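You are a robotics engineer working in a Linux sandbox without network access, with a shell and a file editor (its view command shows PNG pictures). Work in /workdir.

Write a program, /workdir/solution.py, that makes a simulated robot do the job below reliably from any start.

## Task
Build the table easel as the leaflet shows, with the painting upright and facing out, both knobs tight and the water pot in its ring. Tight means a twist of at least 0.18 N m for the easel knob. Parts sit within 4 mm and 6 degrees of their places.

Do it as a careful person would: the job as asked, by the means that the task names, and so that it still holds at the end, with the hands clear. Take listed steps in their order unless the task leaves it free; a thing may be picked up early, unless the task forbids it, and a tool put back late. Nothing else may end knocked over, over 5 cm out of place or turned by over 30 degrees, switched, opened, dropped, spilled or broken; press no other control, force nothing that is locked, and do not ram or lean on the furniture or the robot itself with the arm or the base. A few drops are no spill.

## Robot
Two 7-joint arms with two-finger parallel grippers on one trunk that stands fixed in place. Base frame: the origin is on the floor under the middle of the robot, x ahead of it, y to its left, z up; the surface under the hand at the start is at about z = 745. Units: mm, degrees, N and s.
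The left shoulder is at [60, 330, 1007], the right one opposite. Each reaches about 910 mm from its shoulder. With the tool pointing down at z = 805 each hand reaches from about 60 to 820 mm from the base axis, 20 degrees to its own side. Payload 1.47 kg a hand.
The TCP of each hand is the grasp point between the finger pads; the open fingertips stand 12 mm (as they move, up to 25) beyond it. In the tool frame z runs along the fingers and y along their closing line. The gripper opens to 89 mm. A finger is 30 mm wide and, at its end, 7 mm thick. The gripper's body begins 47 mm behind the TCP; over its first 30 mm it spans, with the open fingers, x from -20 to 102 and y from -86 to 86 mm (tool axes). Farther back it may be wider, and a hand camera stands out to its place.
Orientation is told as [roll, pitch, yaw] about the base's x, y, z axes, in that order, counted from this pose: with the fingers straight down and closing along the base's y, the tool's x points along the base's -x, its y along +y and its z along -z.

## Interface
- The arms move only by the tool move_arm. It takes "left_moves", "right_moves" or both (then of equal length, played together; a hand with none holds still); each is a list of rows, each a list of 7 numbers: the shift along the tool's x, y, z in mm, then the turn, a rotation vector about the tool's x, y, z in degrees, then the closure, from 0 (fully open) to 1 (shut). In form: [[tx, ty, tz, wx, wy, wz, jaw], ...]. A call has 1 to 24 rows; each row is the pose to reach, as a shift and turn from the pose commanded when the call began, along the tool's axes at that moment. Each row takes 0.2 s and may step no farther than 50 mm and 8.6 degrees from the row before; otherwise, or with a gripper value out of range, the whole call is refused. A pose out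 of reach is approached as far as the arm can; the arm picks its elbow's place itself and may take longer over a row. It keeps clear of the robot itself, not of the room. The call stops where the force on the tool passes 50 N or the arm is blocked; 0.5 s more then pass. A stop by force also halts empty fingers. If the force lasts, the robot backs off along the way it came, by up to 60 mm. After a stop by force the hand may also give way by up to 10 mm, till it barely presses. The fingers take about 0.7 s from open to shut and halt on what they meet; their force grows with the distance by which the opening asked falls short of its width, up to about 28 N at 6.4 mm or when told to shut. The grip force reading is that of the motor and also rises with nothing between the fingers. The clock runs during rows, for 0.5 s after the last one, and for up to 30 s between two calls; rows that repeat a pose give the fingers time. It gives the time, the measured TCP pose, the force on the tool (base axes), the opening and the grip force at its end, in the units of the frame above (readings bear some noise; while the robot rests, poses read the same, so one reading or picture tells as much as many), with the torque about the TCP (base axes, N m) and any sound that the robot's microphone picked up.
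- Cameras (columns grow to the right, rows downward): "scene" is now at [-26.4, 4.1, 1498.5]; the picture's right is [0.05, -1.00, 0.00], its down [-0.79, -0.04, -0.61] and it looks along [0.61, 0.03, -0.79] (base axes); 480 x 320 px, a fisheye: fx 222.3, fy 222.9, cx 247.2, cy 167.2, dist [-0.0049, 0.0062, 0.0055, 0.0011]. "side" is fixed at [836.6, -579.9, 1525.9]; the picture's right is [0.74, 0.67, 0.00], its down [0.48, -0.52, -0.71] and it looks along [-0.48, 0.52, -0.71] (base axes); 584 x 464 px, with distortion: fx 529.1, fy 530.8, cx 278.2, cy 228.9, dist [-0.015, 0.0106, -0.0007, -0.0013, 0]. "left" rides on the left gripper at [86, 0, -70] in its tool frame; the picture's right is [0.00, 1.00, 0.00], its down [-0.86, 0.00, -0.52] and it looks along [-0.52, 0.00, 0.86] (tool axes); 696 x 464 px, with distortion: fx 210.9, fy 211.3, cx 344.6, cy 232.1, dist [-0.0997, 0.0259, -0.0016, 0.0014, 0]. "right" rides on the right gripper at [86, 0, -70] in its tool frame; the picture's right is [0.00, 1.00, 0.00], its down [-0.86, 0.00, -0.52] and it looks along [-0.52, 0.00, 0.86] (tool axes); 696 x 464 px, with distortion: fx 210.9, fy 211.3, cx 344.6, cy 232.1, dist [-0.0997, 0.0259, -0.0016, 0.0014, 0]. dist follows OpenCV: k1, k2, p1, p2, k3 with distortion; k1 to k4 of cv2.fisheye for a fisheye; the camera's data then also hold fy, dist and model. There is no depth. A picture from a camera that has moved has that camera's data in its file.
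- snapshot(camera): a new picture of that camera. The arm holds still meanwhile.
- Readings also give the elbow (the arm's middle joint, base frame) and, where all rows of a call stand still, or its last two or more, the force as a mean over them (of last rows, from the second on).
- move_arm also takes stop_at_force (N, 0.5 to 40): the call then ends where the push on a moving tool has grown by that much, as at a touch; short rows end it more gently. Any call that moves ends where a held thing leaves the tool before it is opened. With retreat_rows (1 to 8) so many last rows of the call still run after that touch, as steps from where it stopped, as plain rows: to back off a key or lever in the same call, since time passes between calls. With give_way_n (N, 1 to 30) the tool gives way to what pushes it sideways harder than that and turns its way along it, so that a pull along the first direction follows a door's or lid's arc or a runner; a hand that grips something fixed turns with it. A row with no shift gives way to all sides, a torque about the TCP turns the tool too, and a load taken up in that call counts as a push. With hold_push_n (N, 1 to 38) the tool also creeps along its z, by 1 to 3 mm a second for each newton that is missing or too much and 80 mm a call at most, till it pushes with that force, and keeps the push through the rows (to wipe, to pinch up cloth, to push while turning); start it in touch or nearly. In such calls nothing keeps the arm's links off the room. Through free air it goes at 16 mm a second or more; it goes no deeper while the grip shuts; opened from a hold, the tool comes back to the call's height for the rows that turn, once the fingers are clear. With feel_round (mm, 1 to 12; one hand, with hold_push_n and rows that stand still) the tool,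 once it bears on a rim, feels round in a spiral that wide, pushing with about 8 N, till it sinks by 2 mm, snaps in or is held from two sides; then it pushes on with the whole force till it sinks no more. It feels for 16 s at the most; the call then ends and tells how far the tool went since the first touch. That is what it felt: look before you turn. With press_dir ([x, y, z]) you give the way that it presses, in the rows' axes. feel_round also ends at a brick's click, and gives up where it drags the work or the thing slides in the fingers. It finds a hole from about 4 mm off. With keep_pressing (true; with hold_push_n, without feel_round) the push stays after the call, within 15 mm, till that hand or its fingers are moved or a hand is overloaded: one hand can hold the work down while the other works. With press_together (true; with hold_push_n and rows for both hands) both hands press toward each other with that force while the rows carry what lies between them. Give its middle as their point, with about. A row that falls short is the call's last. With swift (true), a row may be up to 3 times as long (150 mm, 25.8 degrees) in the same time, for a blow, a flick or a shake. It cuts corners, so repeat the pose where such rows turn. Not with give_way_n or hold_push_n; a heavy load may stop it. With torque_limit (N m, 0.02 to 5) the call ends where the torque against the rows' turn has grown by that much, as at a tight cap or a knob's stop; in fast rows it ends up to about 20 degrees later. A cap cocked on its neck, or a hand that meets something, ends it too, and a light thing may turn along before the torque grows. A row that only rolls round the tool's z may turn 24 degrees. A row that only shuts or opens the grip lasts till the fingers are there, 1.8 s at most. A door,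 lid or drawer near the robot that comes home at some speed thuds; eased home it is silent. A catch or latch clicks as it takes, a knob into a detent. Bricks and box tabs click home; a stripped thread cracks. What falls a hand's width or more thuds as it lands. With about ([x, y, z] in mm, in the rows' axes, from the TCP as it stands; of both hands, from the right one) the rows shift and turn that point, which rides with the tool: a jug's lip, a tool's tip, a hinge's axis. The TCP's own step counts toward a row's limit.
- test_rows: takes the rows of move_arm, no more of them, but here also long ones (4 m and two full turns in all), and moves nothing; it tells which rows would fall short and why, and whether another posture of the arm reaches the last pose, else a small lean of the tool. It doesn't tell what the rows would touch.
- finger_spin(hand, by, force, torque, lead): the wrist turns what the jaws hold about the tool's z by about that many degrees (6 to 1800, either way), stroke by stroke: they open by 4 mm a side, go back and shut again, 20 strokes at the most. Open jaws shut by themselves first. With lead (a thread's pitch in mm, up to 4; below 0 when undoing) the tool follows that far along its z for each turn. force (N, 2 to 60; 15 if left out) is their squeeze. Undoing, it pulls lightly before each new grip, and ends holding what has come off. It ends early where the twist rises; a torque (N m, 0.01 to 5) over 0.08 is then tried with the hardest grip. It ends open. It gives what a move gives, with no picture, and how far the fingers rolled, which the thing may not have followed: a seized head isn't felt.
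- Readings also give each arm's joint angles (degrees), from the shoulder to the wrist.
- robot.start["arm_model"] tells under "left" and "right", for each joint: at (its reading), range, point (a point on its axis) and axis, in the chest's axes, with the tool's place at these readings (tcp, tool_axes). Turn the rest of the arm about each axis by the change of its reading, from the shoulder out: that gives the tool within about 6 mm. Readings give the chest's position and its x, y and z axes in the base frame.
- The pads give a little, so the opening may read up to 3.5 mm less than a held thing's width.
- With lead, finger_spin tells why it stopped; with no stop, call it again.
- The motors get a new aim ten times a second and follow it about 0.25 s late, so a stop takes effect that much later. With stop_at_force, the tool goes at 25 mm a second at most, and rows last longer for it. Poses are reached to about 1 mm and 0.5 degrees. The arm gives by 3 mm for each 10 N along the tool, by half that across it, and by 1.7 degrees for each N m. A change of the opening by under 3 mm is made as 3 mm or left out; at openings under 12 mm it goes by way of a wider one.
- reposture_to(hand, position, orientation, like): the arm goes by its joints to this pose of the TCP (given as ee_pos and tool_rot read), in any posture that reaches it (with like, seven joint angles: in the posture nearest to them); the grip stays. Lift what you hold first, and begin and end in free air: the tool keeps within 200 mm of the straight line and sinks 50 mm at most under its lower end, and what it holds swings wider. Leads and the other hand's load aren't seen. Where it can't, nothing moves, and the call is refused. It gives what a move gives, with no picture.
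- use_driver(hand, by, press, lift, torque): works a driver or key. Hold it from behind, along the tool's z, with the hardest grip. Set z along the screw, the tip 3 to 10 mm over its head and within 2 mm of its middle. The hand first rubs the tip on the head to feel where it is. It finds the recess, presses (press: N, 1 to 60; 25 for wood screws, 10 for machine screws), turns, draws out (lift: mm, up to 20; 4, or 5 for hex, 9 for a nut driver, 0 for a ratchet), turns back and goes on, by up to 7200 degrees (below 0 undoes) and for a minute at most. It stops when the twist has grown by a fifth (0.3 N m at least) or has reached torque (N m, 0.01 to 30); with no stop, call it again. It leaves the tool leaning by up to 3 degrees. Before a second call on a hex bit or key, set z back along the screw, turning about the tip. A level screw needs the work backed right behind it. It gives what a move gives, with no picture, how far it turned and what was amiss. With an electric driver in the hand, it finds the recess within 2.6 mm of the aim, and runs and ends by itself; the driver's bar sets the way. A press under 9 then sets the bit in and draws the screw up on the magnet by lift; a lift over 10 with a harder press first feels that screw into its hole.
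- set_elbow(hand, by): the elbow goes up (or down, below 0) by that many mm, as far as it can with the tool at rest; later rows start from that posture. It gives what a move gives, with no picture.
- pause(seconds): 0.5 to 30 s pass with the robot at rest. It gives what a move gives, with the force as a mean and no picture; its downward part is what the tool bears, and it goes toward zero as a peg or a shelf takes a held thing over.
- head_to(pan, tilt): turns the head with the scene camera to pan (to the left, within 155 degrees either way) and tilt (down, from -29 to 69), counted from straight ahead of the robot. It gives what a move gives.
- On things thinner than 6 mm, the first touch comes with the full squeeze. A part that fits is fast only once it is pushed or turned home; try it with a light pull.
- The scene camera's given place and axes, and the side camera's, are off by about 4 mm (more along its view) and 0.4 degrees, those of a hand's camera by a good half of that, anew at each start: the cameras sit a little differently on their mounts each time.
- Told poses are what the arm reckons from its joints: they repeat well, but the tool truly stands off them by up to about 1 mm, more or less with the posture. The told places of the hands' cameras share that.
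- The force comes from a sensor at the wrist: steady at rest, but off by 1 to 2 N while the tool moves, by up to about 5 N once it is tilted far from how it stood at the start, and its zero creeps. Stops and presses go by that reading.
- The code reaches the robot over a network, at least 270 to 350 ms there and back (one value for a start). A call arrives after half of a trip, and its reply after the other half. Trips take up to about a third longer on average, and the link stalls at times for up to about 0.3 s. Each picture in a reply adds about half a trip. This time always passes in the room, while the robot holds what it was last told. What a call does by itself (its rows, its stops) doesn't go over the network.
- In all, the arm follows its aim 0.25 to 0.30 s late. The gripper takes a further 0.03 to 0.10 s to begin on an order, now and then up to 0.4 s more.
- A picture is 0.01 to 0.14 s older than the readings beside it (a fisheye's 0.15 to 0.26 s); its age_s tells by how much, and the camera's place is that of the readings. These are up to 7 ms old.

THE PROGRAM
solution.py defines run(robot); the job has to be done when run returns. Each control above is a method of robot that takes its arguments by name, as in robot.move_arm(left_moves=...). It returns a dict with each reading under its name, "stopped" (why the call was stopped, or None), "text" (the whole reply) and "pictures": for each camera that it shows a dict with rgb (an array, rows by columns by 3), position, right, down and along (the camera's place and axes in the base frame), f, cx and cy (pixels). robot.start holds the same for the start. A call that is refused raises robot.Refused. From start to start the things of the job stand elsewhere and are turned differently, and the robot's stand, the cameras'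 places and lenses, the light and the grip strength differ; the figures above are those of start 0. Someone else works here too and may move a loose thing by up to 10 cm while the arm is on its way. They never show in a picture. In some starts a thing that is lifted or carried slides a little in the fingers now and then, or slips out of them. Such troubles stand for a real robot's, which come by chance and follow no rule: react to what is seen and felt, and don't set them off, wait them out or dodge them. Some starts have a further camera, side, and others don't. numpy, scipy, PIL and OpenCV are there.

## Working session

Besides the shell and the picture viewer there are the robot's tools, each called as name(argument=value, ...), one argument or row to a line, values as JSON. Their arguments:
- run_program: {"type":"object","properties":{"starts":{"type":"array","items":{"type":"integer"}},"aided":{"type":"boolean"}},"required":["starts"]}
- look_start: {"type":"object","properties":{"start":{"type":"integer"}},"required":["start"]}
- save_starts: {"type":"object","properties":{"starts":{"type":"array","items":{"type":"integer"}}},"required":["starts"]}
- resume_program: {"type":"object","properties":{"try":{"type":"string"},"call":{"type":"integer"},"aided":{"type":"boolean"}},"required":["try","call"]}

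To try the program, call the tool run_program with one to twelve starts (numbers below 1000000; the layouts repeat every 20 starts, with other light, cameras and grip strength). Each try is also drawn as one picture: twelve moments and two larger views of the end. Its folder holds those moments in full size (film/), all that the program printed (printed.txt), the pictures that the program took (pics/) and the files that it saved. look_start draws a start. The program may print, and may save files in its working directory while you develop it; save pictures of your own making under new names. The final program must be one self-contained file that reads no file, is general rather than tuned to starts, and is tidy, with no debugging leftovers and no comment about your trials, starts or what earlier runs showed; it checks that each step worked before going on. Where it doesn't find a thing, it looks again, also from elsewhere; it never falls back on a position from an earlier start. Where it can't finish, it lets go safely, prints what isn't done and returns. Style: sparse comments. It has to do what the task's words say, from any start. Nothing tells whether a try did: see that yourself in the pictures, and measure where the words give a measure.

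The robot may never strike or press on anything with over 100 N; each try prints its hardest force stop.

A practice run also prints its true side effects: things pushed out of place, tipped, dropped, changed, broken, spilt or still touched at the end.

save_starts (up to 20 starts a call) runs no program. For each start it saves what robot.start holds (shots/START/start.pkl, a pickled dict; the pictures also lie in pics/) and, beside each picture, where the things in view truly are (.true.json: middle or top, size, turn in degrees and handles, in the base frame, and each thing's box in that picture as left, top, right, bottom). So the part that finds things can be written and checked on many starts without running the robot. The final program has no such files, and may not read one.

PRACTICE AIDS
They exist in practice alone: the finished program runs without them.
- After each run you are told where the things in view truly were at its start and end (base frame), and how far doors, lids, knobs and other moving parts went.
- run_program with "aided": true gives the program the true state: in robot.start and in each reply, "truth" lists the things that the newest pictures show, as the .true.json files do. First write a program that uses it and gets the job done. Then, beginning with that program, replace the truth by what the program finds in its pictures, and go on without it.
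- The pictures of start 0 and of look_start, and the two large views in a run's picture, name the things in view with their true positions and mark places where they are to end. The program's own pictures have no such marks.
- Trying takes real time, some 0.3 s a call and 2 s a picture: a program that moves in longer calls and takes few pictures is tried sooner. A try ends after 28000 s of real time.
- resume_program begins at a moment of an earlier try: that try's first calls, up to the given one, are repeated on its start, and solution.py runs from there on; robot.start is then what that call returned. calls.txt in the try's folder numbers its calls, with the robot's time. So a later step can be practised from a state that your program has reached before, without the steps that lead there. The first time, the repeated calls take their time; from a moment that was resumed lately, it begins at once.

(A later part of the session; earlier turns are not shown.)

```bash
cd /workdir; cat dev/src/f_arm.py dev/src/g_bench.py
```

```text
# ---------------------------------------------------------------- the arms

OPEN, UPPER_ARM, FOREARM, WRIST_OFFSET, HAND_LENGTH = 88.8, 297.7, 351.2, 76.0, 247.0
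SLIDING = slack([3, 0.3, 3], [0.3, 2, 0.3])
IDLE_HAND = Obstacle([box(-60, 120, -80, 80, -300, 25)])
SHOULDER = Obstacle([box(-100, 100, -70, 70, -260, 110), box(-70, 70, -100, 100, -260, 110)])


class Mishap(Exception):
    """A step went wrong and may be tried again."""


class Defeat(Exception):
    """A step can't be done."""


def reach_of_tips(width):
    return np.sqrt(55 ** 2 - (width / 2 - 8.9) ** 2) - 30


def hand_shape(width):
    """What the hand hides from its camera."""
    tip, half = reach_of_tips(width), width / 2
    return Obstacle([box(-16, 16, s * half, s * (half + 14), tip - 40, tip) for s in SIDES]
                    + [box(-14, 14, s * 0.85 * half, s * (half + 46), -70, tip - 38) for s in SIDES]
                    + [box(-20, 32, -54, 54, -150, -42)])


def hand_balls(width):
    """Balls (x, y, z, radius) that cover the gripper, its camera and the wrist."""
    tip, half = reach_of_tips(width), width / 2
    side = np.array([(x, half + 3.5, tip - 3.5, 3.5) for x in (-12, -4, 4, 12)]
                    + [(x, half + 6.5, tip - z, 7) for x in (-8.5, 0, 8.5) for z in (14, 24, 34)]
                    + [(0, half + 11, tip - 46, 15), (0, half + 26, tip - 61, 17), (5, 29, -70, 27), (0, 18, -110, 38)])
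    return np.r_[side, side * [1, -1, 1, 1], [(5, 0, -70, 27), (-39, 0, -91, 24), (92, 0, -79, 26), (60, 0, -105, 22),
                                              (0, 0, -150, 45), (0, 0, -195, 55), (0, 0, -250, 58)]]


def load_balls(kind, hold):
    cells = apply(hold, lattice([kind.bounds], 16))
    return np.c_[cells, np.full(len(cells), 9.0)]


class Arm:
    """aim is the commanded pose, load the thing in the fingers and hold its pose in the tool's axes."""

    def __init__(self, robot, hand):
        self.robot, self.hand, self.reply = robot, hand, robot.start
        model = robot.start["arm_model"][hand]
        self.shoulder = robot.start["chest position"] + np.array(model["point"][0]) @ robot.start["chest axes"]
        self.side, self.sense = np.sign(self.shoulder[1]), np.sign(np.dot(model["axis"][6], model["tool_axes"][2]))
        self.mount, self.aim, self.opening = [np.eye(4)], self.pose, OPEN
        self.aside = tool_pose([250, self.side * 530, TABLE + 315], 180)
        self.load = self.hold = self.sighting = self.clearness = None

    def read(self, name):
        return np.array(self.reply[f"{self.hand}_{name}"], float)

    @property
    def pose(self):
        roll, pitch, yaw = self.read("tool_rot")
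        return flat(self.read("ee_pos"), yaw) @ turn(EY, pitch) @ turn(EX, roll) @ DOWN

    @property
    def roll(self):
        return self.sense * self.read("joint angles")[6]

    @property
    def wound_up(self):
        """Whether the elbow has swung so far that the first joint is near its end."""
        return abs(self.read("joint angles")[0]) > 140

    def bearing(self, point):
        return heading(point - self.shoulder)

    def posture(self, poses):
        """With the elbow up: points on the forearm, the last joint's roll, and how near the arm is to its limits."""
        x, z = poses[:, :3, 0], poses[:, :3, 2]
        flange = poses[:, :3, 3] - HAND_LENGTH * z - self.shoulder
        forearm = unit(flange * [1, 1, 0])
        for _ in range(4):
            out = across(forearm, z)
            wrist = flange - WRIST_OFFSET * out
            span, line = length(wrist), unit(wrist)
            up = across(EZ, line)
            dip = np.arccos(np.clip((FOREARM ** 2 + span ** 2 - UPPER_ARM ** 2) / (2 * FOREARM * span), -1, 1))[:, None]
            forearm = np.cos(dip + 0.22) * line - np.sin(dip + 0.22) * up
        to_elbow = FOREARM * (np.sin(dip) * up - np.cos(dip) * line)
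        links = self.shoulder + wrist[:, None] + np.linspace(0, 0.6, 4)[:, None] * to_elbow[:, None]
        roll = np.degrees(np.arctan2(dot(np.cross(out, x), z), dot(out, x)))
        limits = np.c_[ramp(span, 585, 644), ramp(span, 230, 100), ramp(dot(forearm, z), 0.85, 0.99),
                       ramp(dot(across(z, forearm), across(up, forearm)), -0.4, 0.3), ramp(np.abs(roll), 110, 160)]
        return links, roll, limits

    def call(self, control, **arguments):
        try:
            self.reply = control(**arguments)
        except self.robot.Refused as refusal:
            raise Mishap(f"a move of the {self.hand} arm was refused") from refusal

    def raise_elbow(self):
        if abs(self.read("joint angles")[2]) > 20:
            with contextlib.suppress(Mishap):
                self.call(self.robot.set_elbow, hand=self.hand, by=300)

    def play(self, poses, **limits):
        """Runs through the poses, a row each. Tells whether it was stopped on the way."""
        for first in range(0, len(poses), 24):
            start, batch = self.aim, poses[first:first + 24]
            steps = [inverse(start) @ pose for pose in batch]
            rows = np.array([[*step[:3, 3], *turn_vector(step), 1 - self.opening / OPEN] for step in steps])
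            self.call(self.robot.move_arm, **{self.hand + "_moves": rows.tolist()}, **limits)
            self.aim, stopped = batch[-1], self.reply["stopped"]
            if stopped and "row's line" in stopped:
                way = (self.aim - start)[:3, 3]
                self.aim = blend(start, self.aim, (self.pose - start)[:3, 3] @ way / (way @ way + 1e-6))
            if distance(self.aim, self.pose) > 6 or angle_between(self.aim, self.pose) > 4:
                self.aim, stopped = self.pose, True
            elif stopped and "row's line" not in stopped:
                self.aim = self.pose
            if self.load:
                self.check_grip()
            if stopped:
                return True
        return False

    def check_grip(self):
        """An upright that slides down in the fingers may be caught by its stud."""
        if "left the tool" in str(self.reply["stopped"]):
            self.call(self.robot.pause, seconds=0.5)
        load, width = self.load, self.read("width")
        if width < 3:
            self.load, pose = None, self.pose @ self.hold
            load.pose, load.fallen = raised(pose, TABLE + 8 - load.kind.lowest(pose)), True
            raise Mishap(f"the {load.kind.name} slipped out of the fingers")
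        drop = 221 - apply(inverse(self.hold), reach_of_tips(width) * EZ)[2]
        if load.kind is UPRIGHT and width < 12 and drop > 20:
            self.hold, self.sighting = self.hold @ shift(z=-drop), self.sighting @ shift(z=-drop)
            raise Mishap("the upright has slid in the fingers")

    def go(self, *goals, step=40.0, **limits):
        poses = [self.aim]
        for goal in goals:
            start = poses[-1]
            count = int(max(distance(start, goal) / step, angle_between(start, goal) / 8)) + 1
            poses += [blend(start, goal, (i + 1) / count) for i in range(count)]
        return self.play(poses[1:], **limits)

    def put(self, *goals, **limits):
        """Takes the load through these poses."""
        return self.go(*[goal @ inverse(self.hold) for goal in goals], **limits)

    def feel(self, goal, force=2.5, step=2.0):
        """Takes the load toward the goal till it touches. Tells how far above the goal it ends."""
        self.put(goal, step=step, stop_at_force=force)
        return (self.pose @ self.hold - goal)[2, 3]

    def spin(self, by, step, sink=0.0, **limits):
        """Sinks along the tool's z, then rolls round it."""
        start = self.aim @ shift(z=sink)
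        return self.play([start @ turn(EZ, angle) for angle in np.linspace(0, by, int(abs(by) / step) + 2)], **limits)

    def grip(self, opening):
        if opening and self.load:
            self.load.pose, self.load = self.pose @ self.hold, None
        self.opening = min(opening, OPEN)
        self.play([self.aim])

    def let_go(self, opening, *retreat):
        self.grip(opening)
        self.go(*retreat, step=20)

    def take(self, thing, hold, others):
        """Notes where the thing shows in the fingers before it is lifted. Tells how clearly."""
        view = self.look()
        others = others + [view.blockers.pop()[:2]]
        pose = fit(thing.kind, self.pose @ hold, [view], SLIDING, (5, 3, 1.5), others)
        self.load, self.hold, self.sighting = thing, hold, inverse(view.pose) @ pose
        self.clearness = agreement(thing.kind, pose, [view], others)[0]
        return self.clearness

    def look(self, reply=None):
        view = View((reply or self.robot.snapshot(camera=self.hand))["pictures"][self.hand], self.mount)
        hand = hand_shape(self.read("width")), self.pose
        if self.load:
            self.follow_load(view, [hand])
            view.blockers.append((self.load.kind, self.load.pose, 2.5))
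        view.blockers.append((*hand, 2.5))
        return view

    def follow_load(self, view, hand):
        """If the load no longer shows where it did when it was taken, finds how it has slid in the fingers."""
        kind, before, tool = self.load.kind, view.pose @ self.sighting, self.pose

        def share(pose):
            return agreement(kind, pose, [view], hand)[0]

        def slide(drop, pivot):
            return about(tool[:3, 3], turn(tool[:3, 1], pivot)) @ shift(z=-drop)

        near, far = (0.82, (0, 6, 12), (0,), 1, 0.8), (0.5, range(0, 60, 7), (0, -6, 6, -12, 12, -20, 20), 2, 0.6)
        for doubt, drops, pivots, freedom, enough in (near, far):
            if share(before) < doubt * self.clearness:
                starts = [fit(kind, slide(drop, pivot) @ before, [view], 1.7 * SLIDING, (12, 7), hand)
                          for drop in drops for pivot in pivots]
                slid = best_fit(kind, [before] + starts, [view], hand, freedom * SLIDING).pose
                if share(slid) > max(enough * self.clearness, share(before) + 0.1):
                    drop = (apply(before, kind.middle) - apply(slid, kind.middle))[2]
                    change = slide(drop, 0) if kind.radius < SMALL else slid @ inverse(before)
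                    self.hold, self.sighting = inverse(tool) @ change @ tool @ self.hold, inverse(view.pose) @ slid
                    break
        self.load.pose = tool @ self.hold


# ---------------------------------------------------------------- the table and the ways across it

KIT = {BASE: 1, UPRIGHT: 2, PAINTING: 1, LEDGE: 1, CLAMP: 1, RAIL: 1, POT: 1, RISER: 2, KNOB: 2}
LEAST_MERIT = {PAINTING: 0.16, POT: 0.26, UPRIGHT: 0.33, BASE: 0.35, RAIL: 0.38}
AREA, OVERHEAD, STUD_TIP = ((150, -620), (860, 580)), TABLE + 300, 243.5
STATIONS = {"left": ((390, 330), (520, 370), (580, 60), (320, 110)),
            "right": ((300, -340), (600, -350), (540, -130), (360, -70))}
UNSEEN = Obstacle([box(190, 1100, -900, 900, 0, 265)])


class Bench:
    """What is known of the things on the table: parts of the kit, boards, and fixtures to keep clear of."""

    def __init__(self, robot):
        self.arms = [Arm(robot, hand) for hand in HANDS]
        self.first_views = [arm.look(robot.start) for arm in self.arms]
        self.parts, self.boards, self.fixtures = [], [], [Thing(UNSEEN, shift(z=TABLE))]
        self.spots, self.refuted = [], []
        self.station_shifts, self.chance, self.wary_drives = itertools.cycle((0, 45, -45)), np.random.default_rng(0), 0

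    def loose(self, kind):
        return [part for part in self.parts if part.kind is kind and part.seat is None]

    def built_in(self, *kinds):
        return [part for part in self.parts if part.seat is not None and part.kind in (kinds or KIT)]

    def standing(self, *besides):
        return [part for part in self.parts if part not in besides and all(part is not arm.load for arm in self.arms)]

    @property
    def base(self):
        if not self.loose(BASE):
            raise Mishap("the base is not to be seen")
        return self.loose(BASE)[0]

    def move_base(self, pose):
        self.base.pose = pose
        for part in self.built_in():
            part.pose = pose @ part.seat

    def gaps(self, arm, poses, balls, ignored=None):
        """For each pose, how far each ball of the hand and forearm is from anything else; and the balls' radii."""
        links = arm.posture(poses)[0]
        centres = np.concatenate([balls[:, :3] @ poses[:, :3, :3].mT + poses[:, None, :3, 3], links], 1).reshape(-1, 3)
        sizes = np.r_[balls[:, 3], np.full(links.shape[1], 55.0)]
        radii = np.tile(sizes, len(poses))
        gaps = np.minimum(centres[:, 2] - radii - TABLE - 18 * (radii > 20), 50)
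        idle = self.arms[arm is self.arms[0]]
        others = [Thing(IDLE_HAND, idle.aside)] + [Thing(SHOULDER, shift(*each.shoulder)) for each in self.arms]
        for thing in self.standing(ignored) + self.boards + self.fixtures + others:
            local = apply(inverse(thing.pose), centres)
            near = gap_to(thing.kind.bounds[None], local) - radii < gaps
            gaps[near] = np.minimum(gaps[near], gap_to(thing.kind.hull, local[near]) - radii[near])
        return gaps.reshape(len(poses), -1), sizes

    def awkwardness(self, arm, poses, balls, ignored=None):
        """For each pose, 0 where it is easy, a few where it is tight, and over 100 where it can't be taken."""
        listed = np.reshape(poses, (-1, 4, 4))
        limits, (gaps, radii) = arm.posture(listed)[2], self.gaps(arm, listed, balls, ignored)
        tight = ramp(gaps, 2 + 0.8 * radii, -2).max(1)
        cost = (2 * (limits ** 2).sum(1) + 5 * tight ** 2 + 8 * ramp(gaps.min(1), 1, -2)
                + 100 * (np.maximum(limits.max(1), tight) >= 1))
        return cost.reshape(np.shape(poses)[:-2])

    @staticmethod
    def cover(arm):
        if arm.load:
            return np.r_[hand_balls(arm.read("width")), load_balls(arm.load.kind, arm.hold)]
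        return hand_balls(arm.opening)

    def routes(self, arm, goal):
        """Ways to the goal, short and low ones first. The hand turns the way that its last joint allows."""
        def counts(way):
            legs = np.diff(way, axis=0)
            return np.ceil(np.maximum(length(legs[:, :3]) / 35, length(legs[:, 3:]) / 6.5) - 0.01).astype(int)

        def effort(way):
            if arm.load:
                return counts(way) @ ((way[1:, 2] + way[:-1, 2]) / 2 - TABLE) ** 2
            return length(np.diff(way[:, :3], axis=0)).sum()

        start, end = (np.r_[pose[:3, 3], lean_and_yaw(pose)] for pose in (arm.aim, goal))
        spin = arm.roll - arm.posture(goal[None])[1][0] + arm.bearing(end[:3]) - arm.bearing(start[:3])
        end[6] = start[6] + spin + wrap(end[6] - start[6] - spin)
        straight, low = np.array([start, start, (start + end) / 2, end, end]), max(start[2], end[2])
        heights = [low] + [z for z in TABLE + np.arange(120, 420, 35) if z > low + 10]
        plain, detours = [straight], np.r_[circle(90, 0, 6), circle(190, 0, 6)]
        for z, detour in itertools.product(heights, [np.zeros(3), *detours]):
            plain.append(straight.copy())
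            plain[-1][1:4, 2] = z
            plain[-1][2, :3] += detour
        for detour, share in itertools.product(detours, (0.4, 1) if arm.load and end[2] > start[2] + 60 else ()):
            plain.append(np.array([start, start, end, end, end]))
            plain[-1][3, :3] += detour
            plain[-1][2, :3] = start[:3] + share * (plain[-1][3] - start)[:3] * [1, 1, 0]
        winding = np.tile(straight, (400, 1, 1))
        winding[:, 1:4, :2] += self.chance.normal(0, [[45], [130], [45]], (400, 3, 2)) * np.linspace([[0.8]], 3, 400)
        winding[:, 1:4, 2] += self.chance.uniform(0, [200, 280, 200], (400, 3))
        winding[:, 1:4, 3:6] *= self.chance.uniform(-0.5, 1, (400, 3, 1))
        for way in sorted(plain, key=effort) + list(winding):
            steps = [step for a, b, count in zip(way, way[1:], counts(way)) for step in np.linspace(a, b, count + 1)[1:]]
            yield np.array([placed(turn(step[3:6]) @ turn(EZ, step[6]) @ DOWN, step[:3]) for step in steps[:-1] + [end]])

    def route(self, arm, goal):
        balls, best, best_margin = self.cover(arm), None, -99
        ends = np.array([arm.aim, goal])
        at_ends = self.gaps(arm, ends, balls)[0].min(1)
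        for poses in self.routes(arm, goal):
            if arm.posture(poses)[2][:, :2].max() < 1:
                gaps = self.gaps(arm, poses, balls)[0].min(1)
                wanted = (at_ends - 2 + 0.15 * length(poses[:, None, :3, 3] - ends[:, :3, 3])).min(1)
                margin = (gaps - np.minimum(wanted, 18)).min()
                if margin >= 0:
                    return poses
                if margin > best_margin and (gaps > np.minimum(wanted, 4)).all():
                    best, best_margin = poses, margin
        if best is None:
            self.sidestep(arm)
            raise Mishap(f"there is no free way for the {arm.hand} hand")
        return best

    def sidestep(self, arm):
        """Feels its way to an easier pose nearby."""
        steps = self.chance.normal([0, 0, 30], [40, 40, 15], (12, 3))
        ways = np.array([[shift(*share * step) @ arm.aim for share in (0.4, 0.7, 1)] for step in steps])
        arm.go(ways[self.awkwardness(arm, ways, self.cover(arm)).sum(1).argmin(), -1], step=5, stop_at_force=4)

    def drive(self, arm, goal):
        """Takes the hand to the goal. For a while after a bump it goes slowly and by feel."""
        for last in (False, False, True):
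            self.wary_drives -= 1
            stopped = arm.play(self.route(arm, goal), **{"stop_at_force": 6} if self.wary_drives > 0 else {})
            if not stopped:
                break
            if length(arm.read("wrist_force")) > 9 or "force" in str(arm.reply["stopped"]):
                self.wary_drives = 6
                arm.go(raised(arm.aim, 40), step=5, stop_at_force=8)
                self.sidestep(arm)
                arm.look()
                raise Mishap(f"the {arm.hand} hand met something on its way")
            self.sidestep(arm)
            if last:
                raise Mishap(f"the {arm.hand} hand is held up on its way")
        astray = distance(arm.aim, arm.pose) > 1.5 or angle_between(arm.aim, arm.pose) > 0.8
        arm.aim = blend(arm.aim, arm.pose, 1 if astray else 0.25)

    def park(self, arm):
        if distance(arm.aim, arm.aside) > 10:
            self.drive(arm, arm.aside)
            arm.raise_elbow()

    def travel(self, arm, goal):
        self.park(self.arms[arm is self.arms[0]])
        for _ in range(2):
            if arm.wound_up:
                self.park(arm)
            self.drive(arm, goal)
            if not arm.wound_up:
                break

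    def look_from(self, arm, poses, count):
        """Views from the first of the poses that can be taken, if need be from higher up."""
        choices = np.array([[raised(pose, height) for height in (0, 30, 70, 120, 170)] for pose in poses])
        costs = self.awkwardness(arm, choices, self.cover(arm)) + (1.2 if arm.load else 0.4) * np.arange(5)
        views = []
        for i in np.argsort(np.maximum(costs.min(1), 2), kind="stable")[:count]:
            if costs[i].min() < 100:
                self.travel(arm, choices[i, costs[i].argmin()])
                if not arm.opening and not arm.load:
                    arm.grip(OPEN)
                views.append(arm.look())
        return views or [arm.look()]

    def overview(self):
        """Views of the whole table, each time from other places."""
        views, offset = [], next(self.station_shifts)
        for arm in self.arms:
            stations = [tool_pose([x - offset, y + arm.side * offset, OVERHEAD], 180) for x, y in STATIONS[arm.hand]]
            views += self.look_from(arm, stations, len(stations))
        return views

    def take_stock(self, chart, kinds, fallen=False):
        """Finds what is missing of these kinds. What a close look has refuted counts for less."""
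        for kind in kinds:
            self.parts = [part for part in self.parts if part.merit or part not in self.loose(kind)]
            missing = KIT[kind] - sum(part.kind is kind for part in self.parts)
            refuted = [thing for thing in self.refuted if thing.kind is kind]
            found = chart.find(kind, missing + len(refuted), self.parts, fallen)
            self.parts += sorted(found, key=lambda thing: -thing.merit * (1.5 + has_room(thing, refuted)))[:missing]

    def survey(self):
        for arm in self.arms:
            self.park(arm)
        views = self.overview()
        self.parts = []
        self.take_stock(Chart(views, *AREA), (BASE, UPRIGHT, PAINTING))
        self.fixtures = find_leaflet(self.first_views + views)
        for arm in reversed(self.arms):
            self.calibrate(arm)
        chart = Chart(views, *AREA)
        self.boards = [Thing(BOARD, flat([*board.middle[:2], TABLE], yaw_of(board.pose)))
                       for board in chart.find(BOARD, 2, [])]
        self.parts = [self.base]
        self.take_stock(chart, (UPRIGHT, PAINTING))
        self.parts += [Thing(SLOT, painting.pose) for painting in self.loose(PAINTING)]
        for a, b in itertools.combinations([upright.middle for upright in self.loose(UPRIGHT)], 2):
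            self.parts.append(Thing(HOLDER, flat([*(a + b)[:2] / 2, TABLE + 8], heading(a - b))))
        self.take_stock(chart, list(KIT)[3:])
        self.fixtures += chart.cloth()
        self.spots = [spot for spot in chart.bare_spots()
                      if all(gap_to(BOARD.hull, apply(inverse(board.pose), [spot])) > 45 for board in self.boards)]
        self.spots += [apply(board.pose, [x, y, 8]) for board in self.boards for x in range(-80, 81, 40) for y in (-62, 62)]
        return True

    def calibrate(self, arm):
        """Finds how the camera sits on its mount, from views of the base all round."""
        base, stations = self.base, []
        for roll, pitch in ((0, -12), (120, 0), (55, 18), (-55, 18), (-120, 0)):
            yaw = arm.bearing(base.middle) + 180 + roll
            stations.append(tool_pose(base.middle, yaw, pitch) @ shift(0, 0, -150))
        views = self.look_from(arm, stations, len(stations))
        marks = lattice([BASE.bounds], 80)

        def misses(change, seen):
            found = [apply(view.told @ twist(change[:6]) @ pose, marks) for view, pose in zip(views, seen)]
            return np.r_[np.ravel(found - apply(base.pose @ twist(change[6:]), marks)) / 0.5, change[:6] / slack(2.5, 0.3)]

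        for _ in range(2):
            seen = [inverse(view.pose) @ fit(BASE, base.pose, [view]) for view in views]
            change = least_squares(misses, np.zeros(12), loss="soft_l1", x_scale="jac", args=(seen,)).x
            arm.mount[0], pose = twist(change[:6]), base.pose @ twist(change[6:])
            base.pose = flat(pose[:3, 3], yaw_of(pose))

    def locate(self, arm, thing, yaw):
        """Looks closely for the thing round about its last place. Gives the views."""
        kind, middle = thing.kind, thing.middle
        above = [tool_pose(middle + 165 * EZ, way) for way in (yaw, arm.bearing(middle) + 180)]
        offsets = (0, 50), (-30, -50), (60, 0), (-70, 0), (50, 90), (50, -90), (-70, 90), (-70, -90)
        offsets = apply(turn(EZ, 50 * max(thing.tries - 1, 0)), np.c_[offsets, np.zeros(8)])
        views = self.look_from(arm, [pose @ shift(*offset) for pose in above for offset in offsets], 2 + thing.fallen)
        known = self.standing(thing) if kind is not BASE else self.standing(thing, *self.built_in())
        best, least, reach = polish(thing, views, outlines(known)), LEAST_MERIT.get(kind, 0.44), 150 + kind.radius
        best.merit *= has_room(best, [other for other in known if other.kind is kind])
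        for fallen, enough in ((False, 1 if kind.fold == ROUND else SURE), (True, least + 0.05 + 0.2 * thing.fallen)):
            if best.merit < enough:
                chart = Chart(views, middle[:2] - reach, middle[:2] + reach)
                chart.top[:] = 1
                found = [polish(other, views, outlines(known)) for other in chart.find(kind, 1, known, fallen)]
                best = max([best] + [other for other in found if has_room(other, known)], key=lambda other: other.merit)
        thing.merit = best.merit * (best.merit > least)
        if not thing.merit:
            self.refuted.append(Thing(kind, thing.pose))
            raise Mishap(f"the {kind.name} is no longer where it was")
        thing.pose = best.pose
        return views

    def check_base(self, arm, views):
        """Brings the base's pose up to date. Tells whether it still stood where it was."""
        base, others = self.base, outlines(self.standing(self.base))
        pose = fit(BASE, base.pose, views, slack([5, 5, 0.2], [0.05, 0.05, 3]), others=others)
        share, shown = agreement(BASE, pose, views, others)
        last_share, last_shown = agreement(BASE, pose, views[-1:], others)
        stayed = (share > 0.3 or shown < 20) and (last_share > 0.25 or last_shown < 30)
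        if stayed:
            base.pose = blend(base.pose, pose, ramp(shown, 30, 120))
        else:
            self.locate(arm, base, lean_and_yaw(arm.aim)[3])
        self.move_base(base.pose)
        return stayed

    def check_studs(self, views):
        """The uprights have play in their sockets: finds how they lean."""
        for upright in self.built_in(UPRIGHT):
            foot, others = upright.seat[:3, 3], outlines(self.standing(upright))
            offsets = sorted(lattice([square(0, 0, 13, 0, 0)], 0.52), key=length)
            if agreement(STUD, upright.pose, views, others)[1] < 20:
                continue
            pose = sweep(STUD, [self.base.pose @ shift(*foot + offset) for offset in offsets], views, others)
            pose = fit(STUD, pose, views, slack([1, 1, 0.3], [0.01, 0.01, 2]), (1.5, 1.5), others)
            tip = apply(inverse(self.base.pose) @ pose, [0, 0, 237.5])
            upright.seat = placed(aligning(EZ, unit(tip - foot)), foot)
        self.move_base(self.base.pose)
```

```bash
cd /workdir; cat dev/src/i_steps.py; cat dev/trace.py; cat dev/mk.sh
```

```text
# ---------------------------------------------------------------- the leaflet's steps

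TRIES, TIGHT, STROKE = 18, 0.18, 155.0


class Step:
    """A part's seat on the base and its way there. It may slide down the last of the way by itself."""

    def __init__(self, kind, place, method, *corners, slide=0.0):
        self.kind, self.seat, self.method, self.slide = kind, shift(*place), method, slide
        corners = np.array((corners or ((0, 0, STUD_TIP + 22 - place[2]),)) + ((0, 0, 0),), float)
        self.way = np.concatenate([np.linspace(a, b, int(length(b - a) / 12) + 2) for a, b in zip(corners, corners[1:])])
        self.over_studs = corners[0, 2] + place[2] > STUD_TIP
        self.part, self.misses = None, 0


def persist(action, *arguments):
    """Repeats an action till it tells that it is done."""
    reason = "the part could not be taken as needed"
    for _ in range(TRIES):
        try:
            if action(*arguments):
                return
        except Mishap as mishap:
            reason = str(mishap)
            print(f"Held up: {reason}.")
    raise Defeat(reason)


class Builder(Handler):
    def steps(self):
        uprights = [upright.middle for upright in self.loose(UPRIGHT)]
        sides = sorted(SIDES, key=lambda s: -sum(length(apply(self.base.pose, s * SPAN * EX) - p) for p in uprights))
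        return ([Step(UPRIGHT, (s * SPAN, SOCKET_Y, 6), self.stand_in_socket, (0, 0, 45)) for s in sides]
                + [Step(RISER, (s * SPAN, SOCKET_Y, 28), self.thread, slide=175) for s in sides]
                + [Step(LEDGE, (0, SOCKET_Y, 50), self.thread, slide=150),
                   Step(PAINTING, (0, SOCKET_Y - 22, 62), self.stand_in_groove, (0, -45, 30), (0, 0, 22)),
                   Step(CLAMP, (0, SOCKET_Y, 173), self.thread),
                   Step(RAIL, (0, SOCKET_Y, 222), self.thread)]
                + [Step(KNOB, (s * SPAN, SOCKET_Y, 232), self.screw_on) for s in sides]
                + [Step(POT, (0, RING_Y, 6), self.set_in_ring, (0, 0, 45))])

    def build(self):
        persist(self.survey)
        for step in self.steps():
            persist(self.attempt, step)

    def attempt(self, step):
        if not any(arm.load for arm in self.arms):
            part = step.part or self.pick_out(step)
            felt_home, step.part, step.misses = step.part, None, 0
            views = self.inspect(part, step)
            if felt_home and self.accept(part, step):
                return True
            self.fetch(part, step, views)
        return any(self.deliver(arm, step) for arm in self.arms if arm.load)

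    def pick_out(self, step):
        lost = [kind for kind in (BASE, step.kind)
                if sum(part.merit > 0 for part in self.loose(kind)) + len(self.built_in(kind)) < KIT[kind]]
        if lost:
            self.take_stock(Chart(self.overview(), *AREA), lost, fallen=True)
            self.move_base(self.base.pose)
        if not self.loose(step.kind):
            raise Mishap(f"no {step.kind.name} is to be seen")
        home = (self.base.pose @ step.seat)[:3, 3]
        part = min(self.loose(step.kind), key=lambda part: (part.tries // 2, length(part.middle - home)))
        part.tries += 1
        return part

    def deliver(self, arm, step):
        part, width = arm.load, arm.read("width")
        costs, heights = self.place_costs(arm, part, Grasp(inverse(arm.hold), width, width, 0), step)
        ill_held = abs(width - GRASPS[part.kind][0].width) > 4 or step.misses >= 2 and part.kind is not PAINTING
        if costs.min() >= 100 or ill_held:
            self.lay_ready(arm)
            return False
        seat, height = step.seat @ part.kind.alike[costs.argmin()], heights[costs.argmin()]
        ready = self.base.pose @ shift(*step.way[0]) @ seat
        offsets = (-40, 55), (-40, -55), (20, 60), (20, -60), (-90, 50), (-90, -50), (70, 60), (70, -60)
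        stations = [ready @ inverse(arm.hold) @ shift(*offset) for offset in offsets]
        views = self.look_from(arm, stations, 1 + step.over_studs)
        self.travel(arm, ready @ inverse(arm.hold))
        views.append(arm.look())
        if not self.check_base(arm, views):
            raise Mishap("the base has moved")
        if abs(arm.read("width") - width) > 3:
            raise Mishap(f"the {part.kind.name} has slid in the fingers")
        if step.over_studs:
            self.check_studs(views)
        top = arm.aim[2, 3] + 30 * (not step.over_studs)
        try:
            step.misses += 1
            step.method(arm, raised(self.base.pose @ seat, height))
            arm.load, step.part = None, part
        finally:
            if not arm.load:
                arm.grip(width + 12)
            arm.go(raised(arm.aim, top - arm.aim[2, 3]), step=15)
        part.pose = self.base.pose @ seat
        return self.confirm(arm, part, step)

    def confirm(self, arm, part, step):
        """Looks from above and from the front whether the part has stayed on its seat."""
        views, arm.opening = [arm.look()], OPEN
        views += self.look_from(arm, [shift(*self.base.pose[:3, 1] * y) @ arm.aim for y in (-110, -70, 90)], 1)
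        self.check_base(arm, views)
        others = outlines(self.standing(part))
        seen = best_fit(part.kind, [self.base.pose @ step.seat], views, others, slack(1.5, 1.5))
        rival = polish(seen, views, others)
        seen = rival if rival.merit > 1.25 * seen.merit else seen
        part.pose = seen.pose
        if seen.merit < LIKELY or not self.accept(part, step):
            raise Mishap(f"the {part.kind.name} is not seen on its seat")
        return True

    def accept(self, part, step):
        """Counts the part as built in if it is on its seat. Only the painting is free to sit beside it."""
        error = inverse(self.base.pose @ step.seat) @ part.pose
        offset = (apply(error, part.kind.middle) - part.kind.middle) / (2.4 if part.kind is PAINTING else 7, 6, 6)
        turned = abs(wrap(yaw_of(error), 360 / part.kind.fold))
        if np.abs(offset).max() < 1 and tilt_of(error) < 4.5 + 150 / part.kind.radius and turned < 20:
            part.seat = step.seat
            self.move_base(self.base.pose)
        return part.seat is not None

    @staticmethod
    def enter(arm, mouth, depth, scatter):
        """Lowers the load through a narrow mouth; where it bears on the rim, lifts it and tries beside."""
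        clear = 10
        for offset in np.r_[np.zeros((1, 3)), scatter * circle(1, 0, 6)[[1, 4, 0, 3, 2, 5]]]:
            aimed = mouth @ shift(*offset)
            arm.put(raised(aimed, clear + 3), raised(aimed, clear))
            left = arm.feel(raised(aimed, -depth))
            if left < 2:
                return
            clear = max(left - depth, 0) + 3
            arm.go(raised(arm.aim, 5))
        raise Mishap(f"the {arm.load.kind.name} does not go in")

    @staticmethod
    def press_home(arm, home, force=4.0):
        """Lowers the load till it bears. That also tells how deep it sits in the fingers."""
        if (arm.pose @ arm.hold - home)[2, 3] > 20:
            arm.feel(raised(home, 10), 6, 5)
        above = arm.feel(raised(home, -18), force) - 18
        if not -16 < above < 9:
            raise Mishap(f"the {arm.load.kind.name} does not come to rest on its seat")
        arm.hold = inverse(arm.pose) @ raised(arm.pose @ arm.hold, -above)

    def stand_in_socket(self, arm, home):
        """Dips a corner of the foot into the socket, draws it into the socket's corner and rights the upright."""
        mouth = raised(home, 22)

        def leaning(corner, lean, out, up):
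            outward = mouth[:3, :3] @ unit(corner)
            return shift(*out * outward + up * EZ) @ about(apply(mouth, corner), turn(np.cross(EZ, outward), lean)) @ mouth

        corners = circle(10.6, 0)[1::2]
        tools = [leaning(corner, 9, 0, 0) @ inverse(arm.hold) for corner in corners]
        corner = corners[self.awkwardness(arm, tools, hand_balls(15)).argmin()]
        at = functools.partial(leaning, corner)
        for doubt in (2.5, 4.5, 6, 4.5):
            arm.put(at(9, -doubt - 1, 18), at(9, -doubt - 1, 12))
            arm.feel(at(9, -doubt - 1, -6), 2)
            up = apply(arm.aim @ arm.hold, corner)[2] - mouth[2, 3]
            arm.put(at(9, 0, up), *[at(lean, doubt, up) for lean in (9, 6, 3, 1, 0)])
            if arm.feel(at(0, doubt - 1.5, up - 6), 3) < 2:
                return self.press_home(arm, raised(home, up + 2))
            arm.go(raised(arm.aim, 12))
        raise Mishap("the upright does not go into its socket")

    def over_tips(self, kind, home):
        """The pose in which the part's holes meet the tips of the studs, as they lean."""
        tips = np.array([apply(inverse(home) @ upright.pose, [0, 0, 237.5]) for upright in self.built_in(UPRIGHT)])
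        if kind.radius < SPAN:
            return home @ shift(*tips[length(tips).argmin()])
        return home @ flat(tips.mean(0) - 5 * (kind is CLAMP) * EZ, wrap(heading(tips[1] - tips[0]), 180))

    def thread(self, arm, home):
        kind = arm.load.kind
        self.enter(arm, self.over_tips(kind, home), 8, 1.5 if kind is RAIL else 4)
        if kind in (CLAMP, RAIL):
            self.press_home(arm, home)
        elif arm.feel(home, 6, 5) > 4:
            raise Mishap(f"the {kind.name} sticks on the upright")

    def stand_in_groove(self, arm, home):
        """Feels the height of the ledge's lip with the painting, then sets it down behind the lip."""
        on_lip = home @ shift(0, -12, 8)
        arm.put(raised(on_lip, 18), step=12)
        self.press_home(arm, on_lip, 2)
        arm.put(raised(on_lip, 17))
        self.enter(arm, raised(home, 9), 7, 2.4 * EY)
        self.press_home(arm, home)

    def set_in_ring(self, arm, home):
        self.enter(arm, raised(home, 14), 9, 1.6)
        self.press_home(arm, home, 3)

    def screw_on(self, arm, home):
        """Feels the rail's height with the knob, sets the knob on its stud and turns it, stroke by stroke."""
        knob, on_rail = arm.load, placed(home, apply(self.built_in(RAIL)[0].pose, [0, 0, 10]))
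        arm.put(raised(on_rail, 32), raised(on_rail, 12))
        self.press_home(arm, on_rail, 2.5)
        arm.put(raised(on_rail, 25))
        self.enter(arm, self.over_tips(KNOB, home), 5, 1.5)
        foot = (arm.pose @ arm.hold)[:3, 3]
        start = flat(foot, arm.bearing(foot) + 260) @ GRASPS[KNOB][0].pose
        wanted = TIGHT + 0.045
        for stroke in range(26):
            arm.grip(42)
            back = -80 - arm.roll
            arm.spin(np.clip(back + wrap(turn_vector(inverse(arm.aim) @ start)[2] - back), -170, 170), 22)
            arm.go(start @ shift(z=min(1 + stroke * STROKE / 360, 6)))
            rest = arm.read("moment")[2]
            arm.grip(0)
            if arm.read("width") < 22:
                knob.merit = 0
                raise Mishap("the knob is no longer on its stud")
            if arm.spin(STROKE, 22, 1.0, torque_limit=0.1):
                if self.tighten(arm, rest) > wanted:
                    return
                wanted = TIGHT + 0.005
        raise Defeat("the knob does not get tight")

    @staticmethod
    def tighten(arm, rest):
        """Turns on by small steps, over which the fingers may slip. Tells the greatest twist that was felt."""
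        twists = [arm.read("moment")[2] - rest]
        while max(twists) < TIGHT + 0.065 and len(twists) < 12 and arm.roll < 150:
            arm.spin(4.5, 2)
            twists.append(arm.read("moment")[2] - rest)
        return max(twists)

    def withdraw(self):
        """Sets down what is still held and takes both hands away."""
        for arm in sorted(self.arms, key=lambda arm: -distance(arm.aim, arm.aside)):
            with contextlib.suppress(Mishap):
                if arm.load:
                    self.lay_ready(arm)
            with contextlib.suppress(Mishap):
                if arm.load:
                    height = arm.aim[2, 3] - TABLE
                    arm.go(raised(arm.aim, -height), step=4, stop_at_force=3)
                    arm.let_go(arm.read("width") + 12, placed(arm.aim, [*arm.aim[:2, 3], TABLE + height]))
            try:
                self.park(arm)
            except Mishap:
                arm.go(raised(arm.aim, max(OVERHEAD - arm.aim[2, 3], 1)), step=5, stop_at_force=4)


def run(robot):
    cv2.setNumThreads(1)
    builder = Builder(robot)
    try:
        builder.build()
        print("The easel is built.")
    except (Defeat, Mishap) as trouble:
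        missing = [kind.name for kind in list(KIT)[1:] for _ in range(KIT[kind] - len(builder.built_in(kind)))]
        print(f"Stopped, as {trouble}. Not in place: {', '.join(missing)}.")
    builder.withdraw()


# ======== dev harness
import pickle, time, os, traceback, builtins
np.set_printoptions(suppress=True, linewidth=220, precision=1)
_T0 = time.time(); _LOG = None; _N = [0, 0.0]
def L(*a):
    global _LOG
    if _LOG is None: _LOG = open(globals().get('LOGFILE', 'log.txt'), 'w')
    builtins.print(f'[{_N[0]} {_N[1]:.0f}s]', *a, file=_LOG, flush=True)
def print(*a):
    L('!!', *a); builtins.print(_N[0], str(a[0]).replace('Held up: ', '')[:110])
def P(T): return '%s y%.1f t%.1f' % (T[:3, 3], yaw_of(T), tilt_of(T))
def D(a, b):
    d = inverse(a) @ b; return '%s%s' % (d[:3, 3], turn_vector(d))
NAMES = {'base': 'base', 'upright': 'upright', 'riser': 'block', 'ledge': 'ledge', 'painting': 'painting', 'clamp bar': 'bar', 'head rail': 'rail', 'knob': 'knob', 'water pot': 'pot', 'board': 'board'}
_TRUTH = []
def TR(t):
    c = [u for u in _TRUTH if u['name'].endswith(NAMES[t.kind.name])]
    if not c: return ''
    u = min(c, key=lambda u: length(t.middle - u['centre']))
    return 'TRUE d%s y%s t%s' % (t.middle - u['centre'], u['yaw'], u['tilt'])
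def TH(t): return '%s %s y%.1f t%.1f m%.2f %s' % (t.kind.name, t.middle, yaw_of(t.pose), tilt_of(t.pose), t.merit, TR(t))
class Spy:
    def __init__(s, robot):
        s.r, s.start, s.Refused = robot, robot.start, robot.Refused
        s.f = open(globals().get('TAPE', 'tape.pkl'), 'wb'); s.keep('start', {}, robot.start)
    def keep(s, name, kw, r):
        q = dict(r); q['pictures'] = {k: {**p, 'rgb': cv2.imencode('.png', p['rgb'])[1]} for k, p in (r.get('pictures') or {}).items() if k in HANDS}
        pickle.dump((name, kw, q), s.f); s.f.flush()
    def __getattr__(s, name):
        def call(**kw):
            _N[0] += 1
            if _N[1] > globals().get('MAXT', 1500) or time.time() - _T0 > globals().get('MAXR', 3000): builtins.print('GUARD'); raise KeyboardInterrupt
            r = getattr(s.r, name)(**kw); _N[1] = r.get('t', _N[1]); s.keep(name, kw, r)
            if r.get('truth') and name == 'snapshot': _TRUTH[:] = r['truth']
            if name not in ('snapshot', 'test_rows'):
                h = kw.get('hand') or ('left' if 'left_moves' in kw else 'right'); rows = kw.get(h + '_moves', ())
                st = r['stopped'] or ''
                L('  ', h[0], name[:4], len(rows), {k[:6]: v for k, v in kw.items() if 'moves' not in k} or '', np.array(r[h + '_ee_pos']), np.array(r[h + '_tool_rot']), 'F', np.array(r[h + '_wrist_force']), 'Mz', r[h + '_moment'][2], 'w', r[h + '_width'], 'J', np.array(r[h + '_joint angles'][4:]).astype(int), 'TOUCH' if 'as much as was asked' in st else st[:200])
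            return r
        return call
def spy(cls, name, before=None, after=None):
    f = getattr(cls, name)
    def g(*a, **k):
        b = before(*a, **k) if before else None
        try: r = f(*a, **k)
        except Mishap:
            if name == 'locate': after(None, b, *a, **k)
            raise
        if after: after(r, b, *a, **k)
        return r
    setattr(cls, name, g)
def _look(v, b, arm, view, hand):
    L('HELD', 'SLID ' + D(b, arm.hold) if b is not arm.hold else '', '%.2f/%.2f' % (agreement(arm.load.kind, view.pose @ arm.sighting, [view], hand)[0], arm.clearness), TR(arm.load))
spy(Arm, 'follow_load', lambda arm, *a: arm.hold, _look)
spy(Bench, 'take_stock', None, lambda r, b, s, chart, kinds, **k: [L('STOCK', TH(t)) for kind in kinds for t in s.loose(kind)])
def _acc(s, part, step):
    e = inverse(s.base.pose @ step.seat) @ part.pose; L('ACCEPT?', apply(e, part.kind.middle) - part.kind.middle, 't%.1f' % tilt_of(e), 'merits %.2f %.2f' % _PM[0], TR(part))
_PM = [(0, 0)]
def polish(t, *a, _f=polish):
    r = _f(t, *a); _PM[0] = (t.merit, r.merit); return r
spy(Builder, 'accept', _acc)
spy(Bench, 'calibrate', None, lambda r, b, s, arm: L('CALIB', arm.hand, D(np.eye(4), arm.mount[0]), TH(s.base)))
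spy(Bench, 'locate', lambda s, arm, t, *a: t.middle, lambda r, b, s, arm, t, *a: L('LOCATE', t.middle - b, TH(t)))
spy(Bench, 'check_base', lambda s, *a: s.base.pose, lambda r, b, s, arm, views: L('BASE', r, D(b, s.base.pose), '%.2f %d' % agreement(BASE, s.base.pose, views, outlines(s.standing(s.base))), TR(s.base)))
spy(Bench, 'check_studs', None, lambda r, b, s, views: L('STUDS', *[apply(u.seat, [0, 0, 237.5])[:2] for u in s.built_in(UPRIGHT)], *['%.2f %d' % agreement(STUD, u.pose, views, outlines(s.standing(u))) for u in s.built_in(UPRIGHT)]))
spy(Handler, 'plan', None, lambda r, b, s, t, step: L('PLAN %.1f' % r[0], r[1].hand, 'g%.1f' % r[2].cost, lean_and_yaw(t.pose @ r[3] @ r[2].pose), r[4]))
KINDS = {k: v for k, v in globals().items() if isinstance(v, Kind)}
class _Pk(pickle.Pickler):
    def persistent_id(s, o):
        if isinstance(o, Spy): return 'robot'
        if isinstance(o, Kind): return [k for k, v in KINDS.items() if v is o][0]
        if isinstance(o, View): return 'none'
        if isinstance(o, type) and o in (Arm, Thing, Obstacle, Step): return o.__name__
_STEP = [0]
def _do(s, step):
    L('=== STEP', _STEP[0], step.kind.name, step.seat[:3, 3], 'cpu %.0f' % time.process_time())
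    with open(f'state{_STEP[0]}.pkl', 'wb') as f: _Pk(f).dump((s.__dict__, _N[0]))
    _STEP[0] += 1
    if _STEP[0] > globals().get('STOP', 99): raise KeyboardInterrupt
def persist(action, *a, _f=persist):
    if a:
        s, step = action.__self__, a[0]
        if any(distance(p.seat, step.seat) < 8 for p in s.built_in(step.kind)): return
        _do(s, step)
    elif 'RESUME' in globals(): return
    _f(action, *a)
    if a: L('DONE', *[TH(t) for t in s.built_in(step.kind)])
_RNG = []; _DROPPED = set()
def _drive(s, arm, goal, _f=Bench.drive):
    if not _RNG: _RNG.append(np.random.default_rng(int(abs(arm.robot.start['left_ee_pos'][0]) * 10) + globals().get('SEED', 0)))
    if arm.load and id(arm.load) not in _DROPPED and 'DROP' in globals():
        _DROPPED.add(id(arm.load))
        if _RNG[0].random() < DROP.get(arm.load.kind, 0):
            poses = s.route(arm, goal); arm.play(poses[:max(1, int(len(poses) * _RNG[0].uniform(0.15, 1)))])
            L('DROP', arm.load.kind.name, apply(arm.pose @ arm.hold, arm.load.kind.middle))
            jaw = 1 - (arm.read('width') + 5) / OPEN
            arm.call(arm.robot.move_arm, **{arm.hand + '_moves': [[0, 0, 0, 0, 0, 0, jaw]] * 4}); arm.play([arm.aim])
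    return _f(s, arm, goal)
Bench.drive = _drive
def restore(robot, f):
    class U(pickle.Unpickler):
        def persistent_load(s, k): return robot if k == 'robot' else None if k == 'none' else globals()[k]
    b = Builder.__new__(Builder); d, _N[0] = U(open(f, 'rb')).load(); b.__dict__.update(d); return b
_run = run
def run(robot):
    robot = Spy(robot); cv2.setNumThreads(1)
    try:
        if 'RESUME' in globals():
            b = restore(robot, f'/workdir/runs/{RESUME[0]}/state{RESUME[1]}.pkl'); _STEP[0] = RESUME[1]
            for a in b.arms:
                a.reply = robot.start
                if distance(a.aim, a.pose) > 3: a.aim = a.pose
            if 'FIX' in globals(): FIX(b)
            Builder.__init__ = lambda s, robot: s.__dict__.update(b.__dict__)
        _run(robot)
    except KeyboardInterrupt: pass
    except Exception as e:
        L(traceback.format_exc()); builtins.print('EXC', repr(e)[:150])
    L('END cpu %.0f' % time.process_time(), __import__('resource').getrusage(0).ru_maxrss // 1000, 'MB'); builtins.print('steps', _STEP[0])
#!/bin/bash
# mk.sh            -> final;   mk.sh 'STOP=3' -> with harness and extra line(s)
cd /workdir/dev; if [ -n "$1" ]; then (cat src/*.py trace.py; echo "$1") > ../solution.py; else cat src/*.py > ../solution.py; fi; python3 -m py_compile ../solution.py
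```

```bash
cd /workdir/dev; cat ed.py; cat dv.py | head -80; ls *.py; ls /tmp/*.py 2>/dev/null
```

```text
def ed(f,*pairs):
    f='/workdir/dev/'+(f if '.' in f else __import__('glob').glob(f'/workdir/dev/src/{f}_*.py')[0][13:]); s=open(f).read()
    for a,b in zip(pairs[::2],pairs[1::2]):
        if isinstance(a,tuple):
            i=s.index(a[0]); j=s.index(a[1],i+1) if a[1] else len(s); s=s[:i]+b+s[j:]
        else:
            assert s.count(a)==1,(s.count(a),a); s=s.replace(a,b)
    open(f,'w').write(s)
import glob,sys,pickle,time
sys.path.insert(0,'/workdir/dev')
from viz import load,save,grid,rect,loadpic
for _f in sorted(glob.glob('/workdir/dev/src/*.py')): exec(compile(open(_f).read(),_f,'exec'))
np.set_printoptions(suppress=True,linewidth=200,precision=2)
def draw(view,items,s=3,pad=25,found=True,others=(),gamma=1):
    px=np.concatenate([view.project(apply(p,sh.points)) for sh,p in items])
    lo=np.maximum(px.min(0)-pad,0).astype(int); hi=np.minimum(px.max(0)+pad,view.rgb.shape[1::-1]).astype(int)
    if (hi-lo<5).any(): return np.zeros((10,10,3),np.uint8)
    if s>20: s=s/max(hi-lo)
    im=cv2.resize(view.rgb[lo[1]:hi[1],lo[0]:hi[0]],None,fx=s,fy=s,interpolation=cv2.INTER_CUBIC)
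    im=(255*(im/255.)**gamma).astype(np.uint8)
    f=lambda q: tuple(np.round(((q-lo+.5)*s-.5)*16).astype(int))
    for sh,p in items:
        e=Edges(view,sh,p,2.5,others)
        for q,m,st in zip(view.project(apply(p,e.points)),e.found,e.strength):
            if found and st>.3: cv2.line(im,f(q),f(m),(255,0,0),1,cv2.LINE_AA,4)
            cv2.circle(im,f(q),12,(0,255,0) if st>.3 else (0,120,255),-1,cv2.LINE_AA,4)
    return im
def lines(shape,vp,reach=3,minw=6):
    """per model edge: least-squares offset from (view,pose) pairs"""
    G={}
    for v,P in vp:
        e=Edges(v,shape,P,reach); miss,w,g=e.misses(P); g=g@P[:3,:3]
        for p,m,gg,st,wt in zip(e.points,miss,g,e.strength,e.weights):
            i=np.argmin(length(shape.points-p))
            if length(shape.points[i]-p)>1e-6: continue
            t=shape.tangents[i]; ax=np.argmax(abs(t))
            if abs(t[ax])<.99999: continue
            G.setdefault((ax,*[round(float(p[k]),1) if k!=ax else None for k in range(3)]),[]).append((*gg,m,st*wt))
    for k,r in sorted(G.items(),key=lambda a:str(a[0])):
        r=np.array(r); w=r[:,4].copy()
        if w.sum()<minw: continue
        for _ in range(8):
            A=r[:,:3]; d=np.linalg.solve(A.T@(w[:,None]*A)+np.eye(3)*.05,A.T@(w*r[:,3])); res=r[:,3]-A@d; w=r[:,4]/(1+(res/.4)**2)
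        print('xyz'[k[0]],[None if a is None else a for a in k[1:]],'->',[None if a is None else round(float(a+b),1) for a,b in zip(k[1:],d)],'n',int(w.sum()),'res',round(float(np.median(abs(res))),2))
if 'hand_shape' not in globals(): exec(open('/workdir/dev/ex.py').read().split('import pickle')[0])
def rd(st,h):
    T=np.eye(4); T[:3,:3]=Rotation.from_euler('xyz',st[h+'_tool_rot'],degrees=True).as_matrix(); return placed(T@DOWN,st[h+'_ee_pos'])
def lv(f,mount=None,h=None):
    p=load(f); h=h or p['hand']; v=View(p,mount or [p.get('mount',np.eye(4))]); v.hand=h; st=p['state']; v.tool=rd(st,h); v.state=st; v.truth=p.get('truth'); v.aim=p.get('aim')
    v.blockers=[(hand_shape(st[h+'_width']),v.tool,2.5)]; return v
def tpose(truth,name,shape,i=0):
    t=sorted([t for t in truth if t['name']==name],key=lambda t:t['centre'][1])[i]
    return flat(t['centre'],t['yaw'])@shift(*-shape.middle)
cv2.setNumThreads(1)
def rdir(r): a,b=r.split('_'); return f'/workdir/runs/{int(a):03d}_start{b}'
@functools.cache
def tape(r,upto=1500):
    f=open(rdir(r)+'/tape.pkl','rb'); o=[]
    while len(o)<=upto:
        try: o.append(pickle.load(f))
        except Exception: break
    return o
def state(r,n):
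    class U(pickle.Unpickler):
        def persistent_load(s,k): return None if k in('none','robot') else globals()[k]
    b=Builder.__new__(Builder); d,b.call=U(open(rdir(r)+f'/state{n}.pkl','rb')).load(); b.__dict__.update(d); return b
def snaps(r,a,b): return [i for i,(n,k,q) in enumerate(tape(r)) if n=='snapshot' and a<=i<=b]
def stepsnaps(r,n):
    import os
    return snaps(r,state(r,n).call+1,state(r,n+1).call if os.path.exists(rdir(r)+f'/state{n+1}.pkl') else 9999)
def tv(r,i):
    n,k,q=tape(r)[i]; h=k['camera']; p=dict(q['pictures'][h]); p['rgb']=cv2.imdecode(p['rgb'],1)
    st=[x for _,_,x in tape(r)[:i] if h+'_ee_pos' in x][-1]
    v=View(p,state(r,0).arms[h=='right'].mount); v.tool=rd(st,h); v.blockers=[(hand_shape(st[h+'_width']),v.tool,2.5)]; v.truth=q.get('truth'); v.hand=h; v.n=i; return v
def near(truth,name,kind,point):
    t=min([t for t in truth if t['name'].endswith(name)],key=lambda t:length(np.array(t['centre'])-point))
    return flat(t['centre'],t['yaw'])@shift(*-kind.middle)
def crop(v,point,r=30,s=4):
    c=v.project(np.array(point,float)); M=np.array([[s,0,-(c[0]-r)*s],[0,s,-(c[1]-r)*s]]); return cv2.warpAffine(v.rgb,M,(int(2*r*s),int(2*r*s)),flags=cv2.INTER_CUBIC)
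KN={k.name:k for k in KIT}
def unsh(k): return KN[k] if isinstance(k,str) else Obstacle(k)
def unv(d,blockers=True):
    v=View({**d['pic'],'rgb':cv2.imdecode(d['pic']['png'],1)},[d['mount']]); v.truth=d['truth']; v.n=d['n']
    if blockers: v.blockers=[(unsh(k),p,m) for k,p,m in d['blockers']]
    return v
def samples(pat='*'): return [s for f in sorted(glob.glob(f'/tmp/rp_{pat}.pkl')) for s in pickle.load(open(f,'rb'))]
TN={'base':'base','upright':'upright','riser':'block','ledge':'ledge','painting':'painting','clamp bar':'bar','head rail':'rail','knob':'knob','water pot':'pot'}
def tru(v,kind,pose):
c_parts_old.py
dv.py
e1.py
e2.py
e3.py
e4.py
e5.py
e6.py
e7.py
e8.py
ed.py
ex.py
kn.py
lib0.py
meas.py
mock.py
mock2.py
mock3.py
p1.py
rp.py
rs.py
st.py
t.py
t1.py
t10.py
t11.py
t12.py
t13.py
t14.py
t15.py
t16.py
t17.py
t18.py
t19.py
t2.py
t20.py
t21.py
t22.py
t23.py
t24.py
t3.py
t4.py
t5.py
t6.py
t7.py
t8.py
t9.py
trace.py
viz.py
x1.py
/tmp/a.py
/tmp/p1.py
/tmp/p2.py
/tmp/p3.py
```

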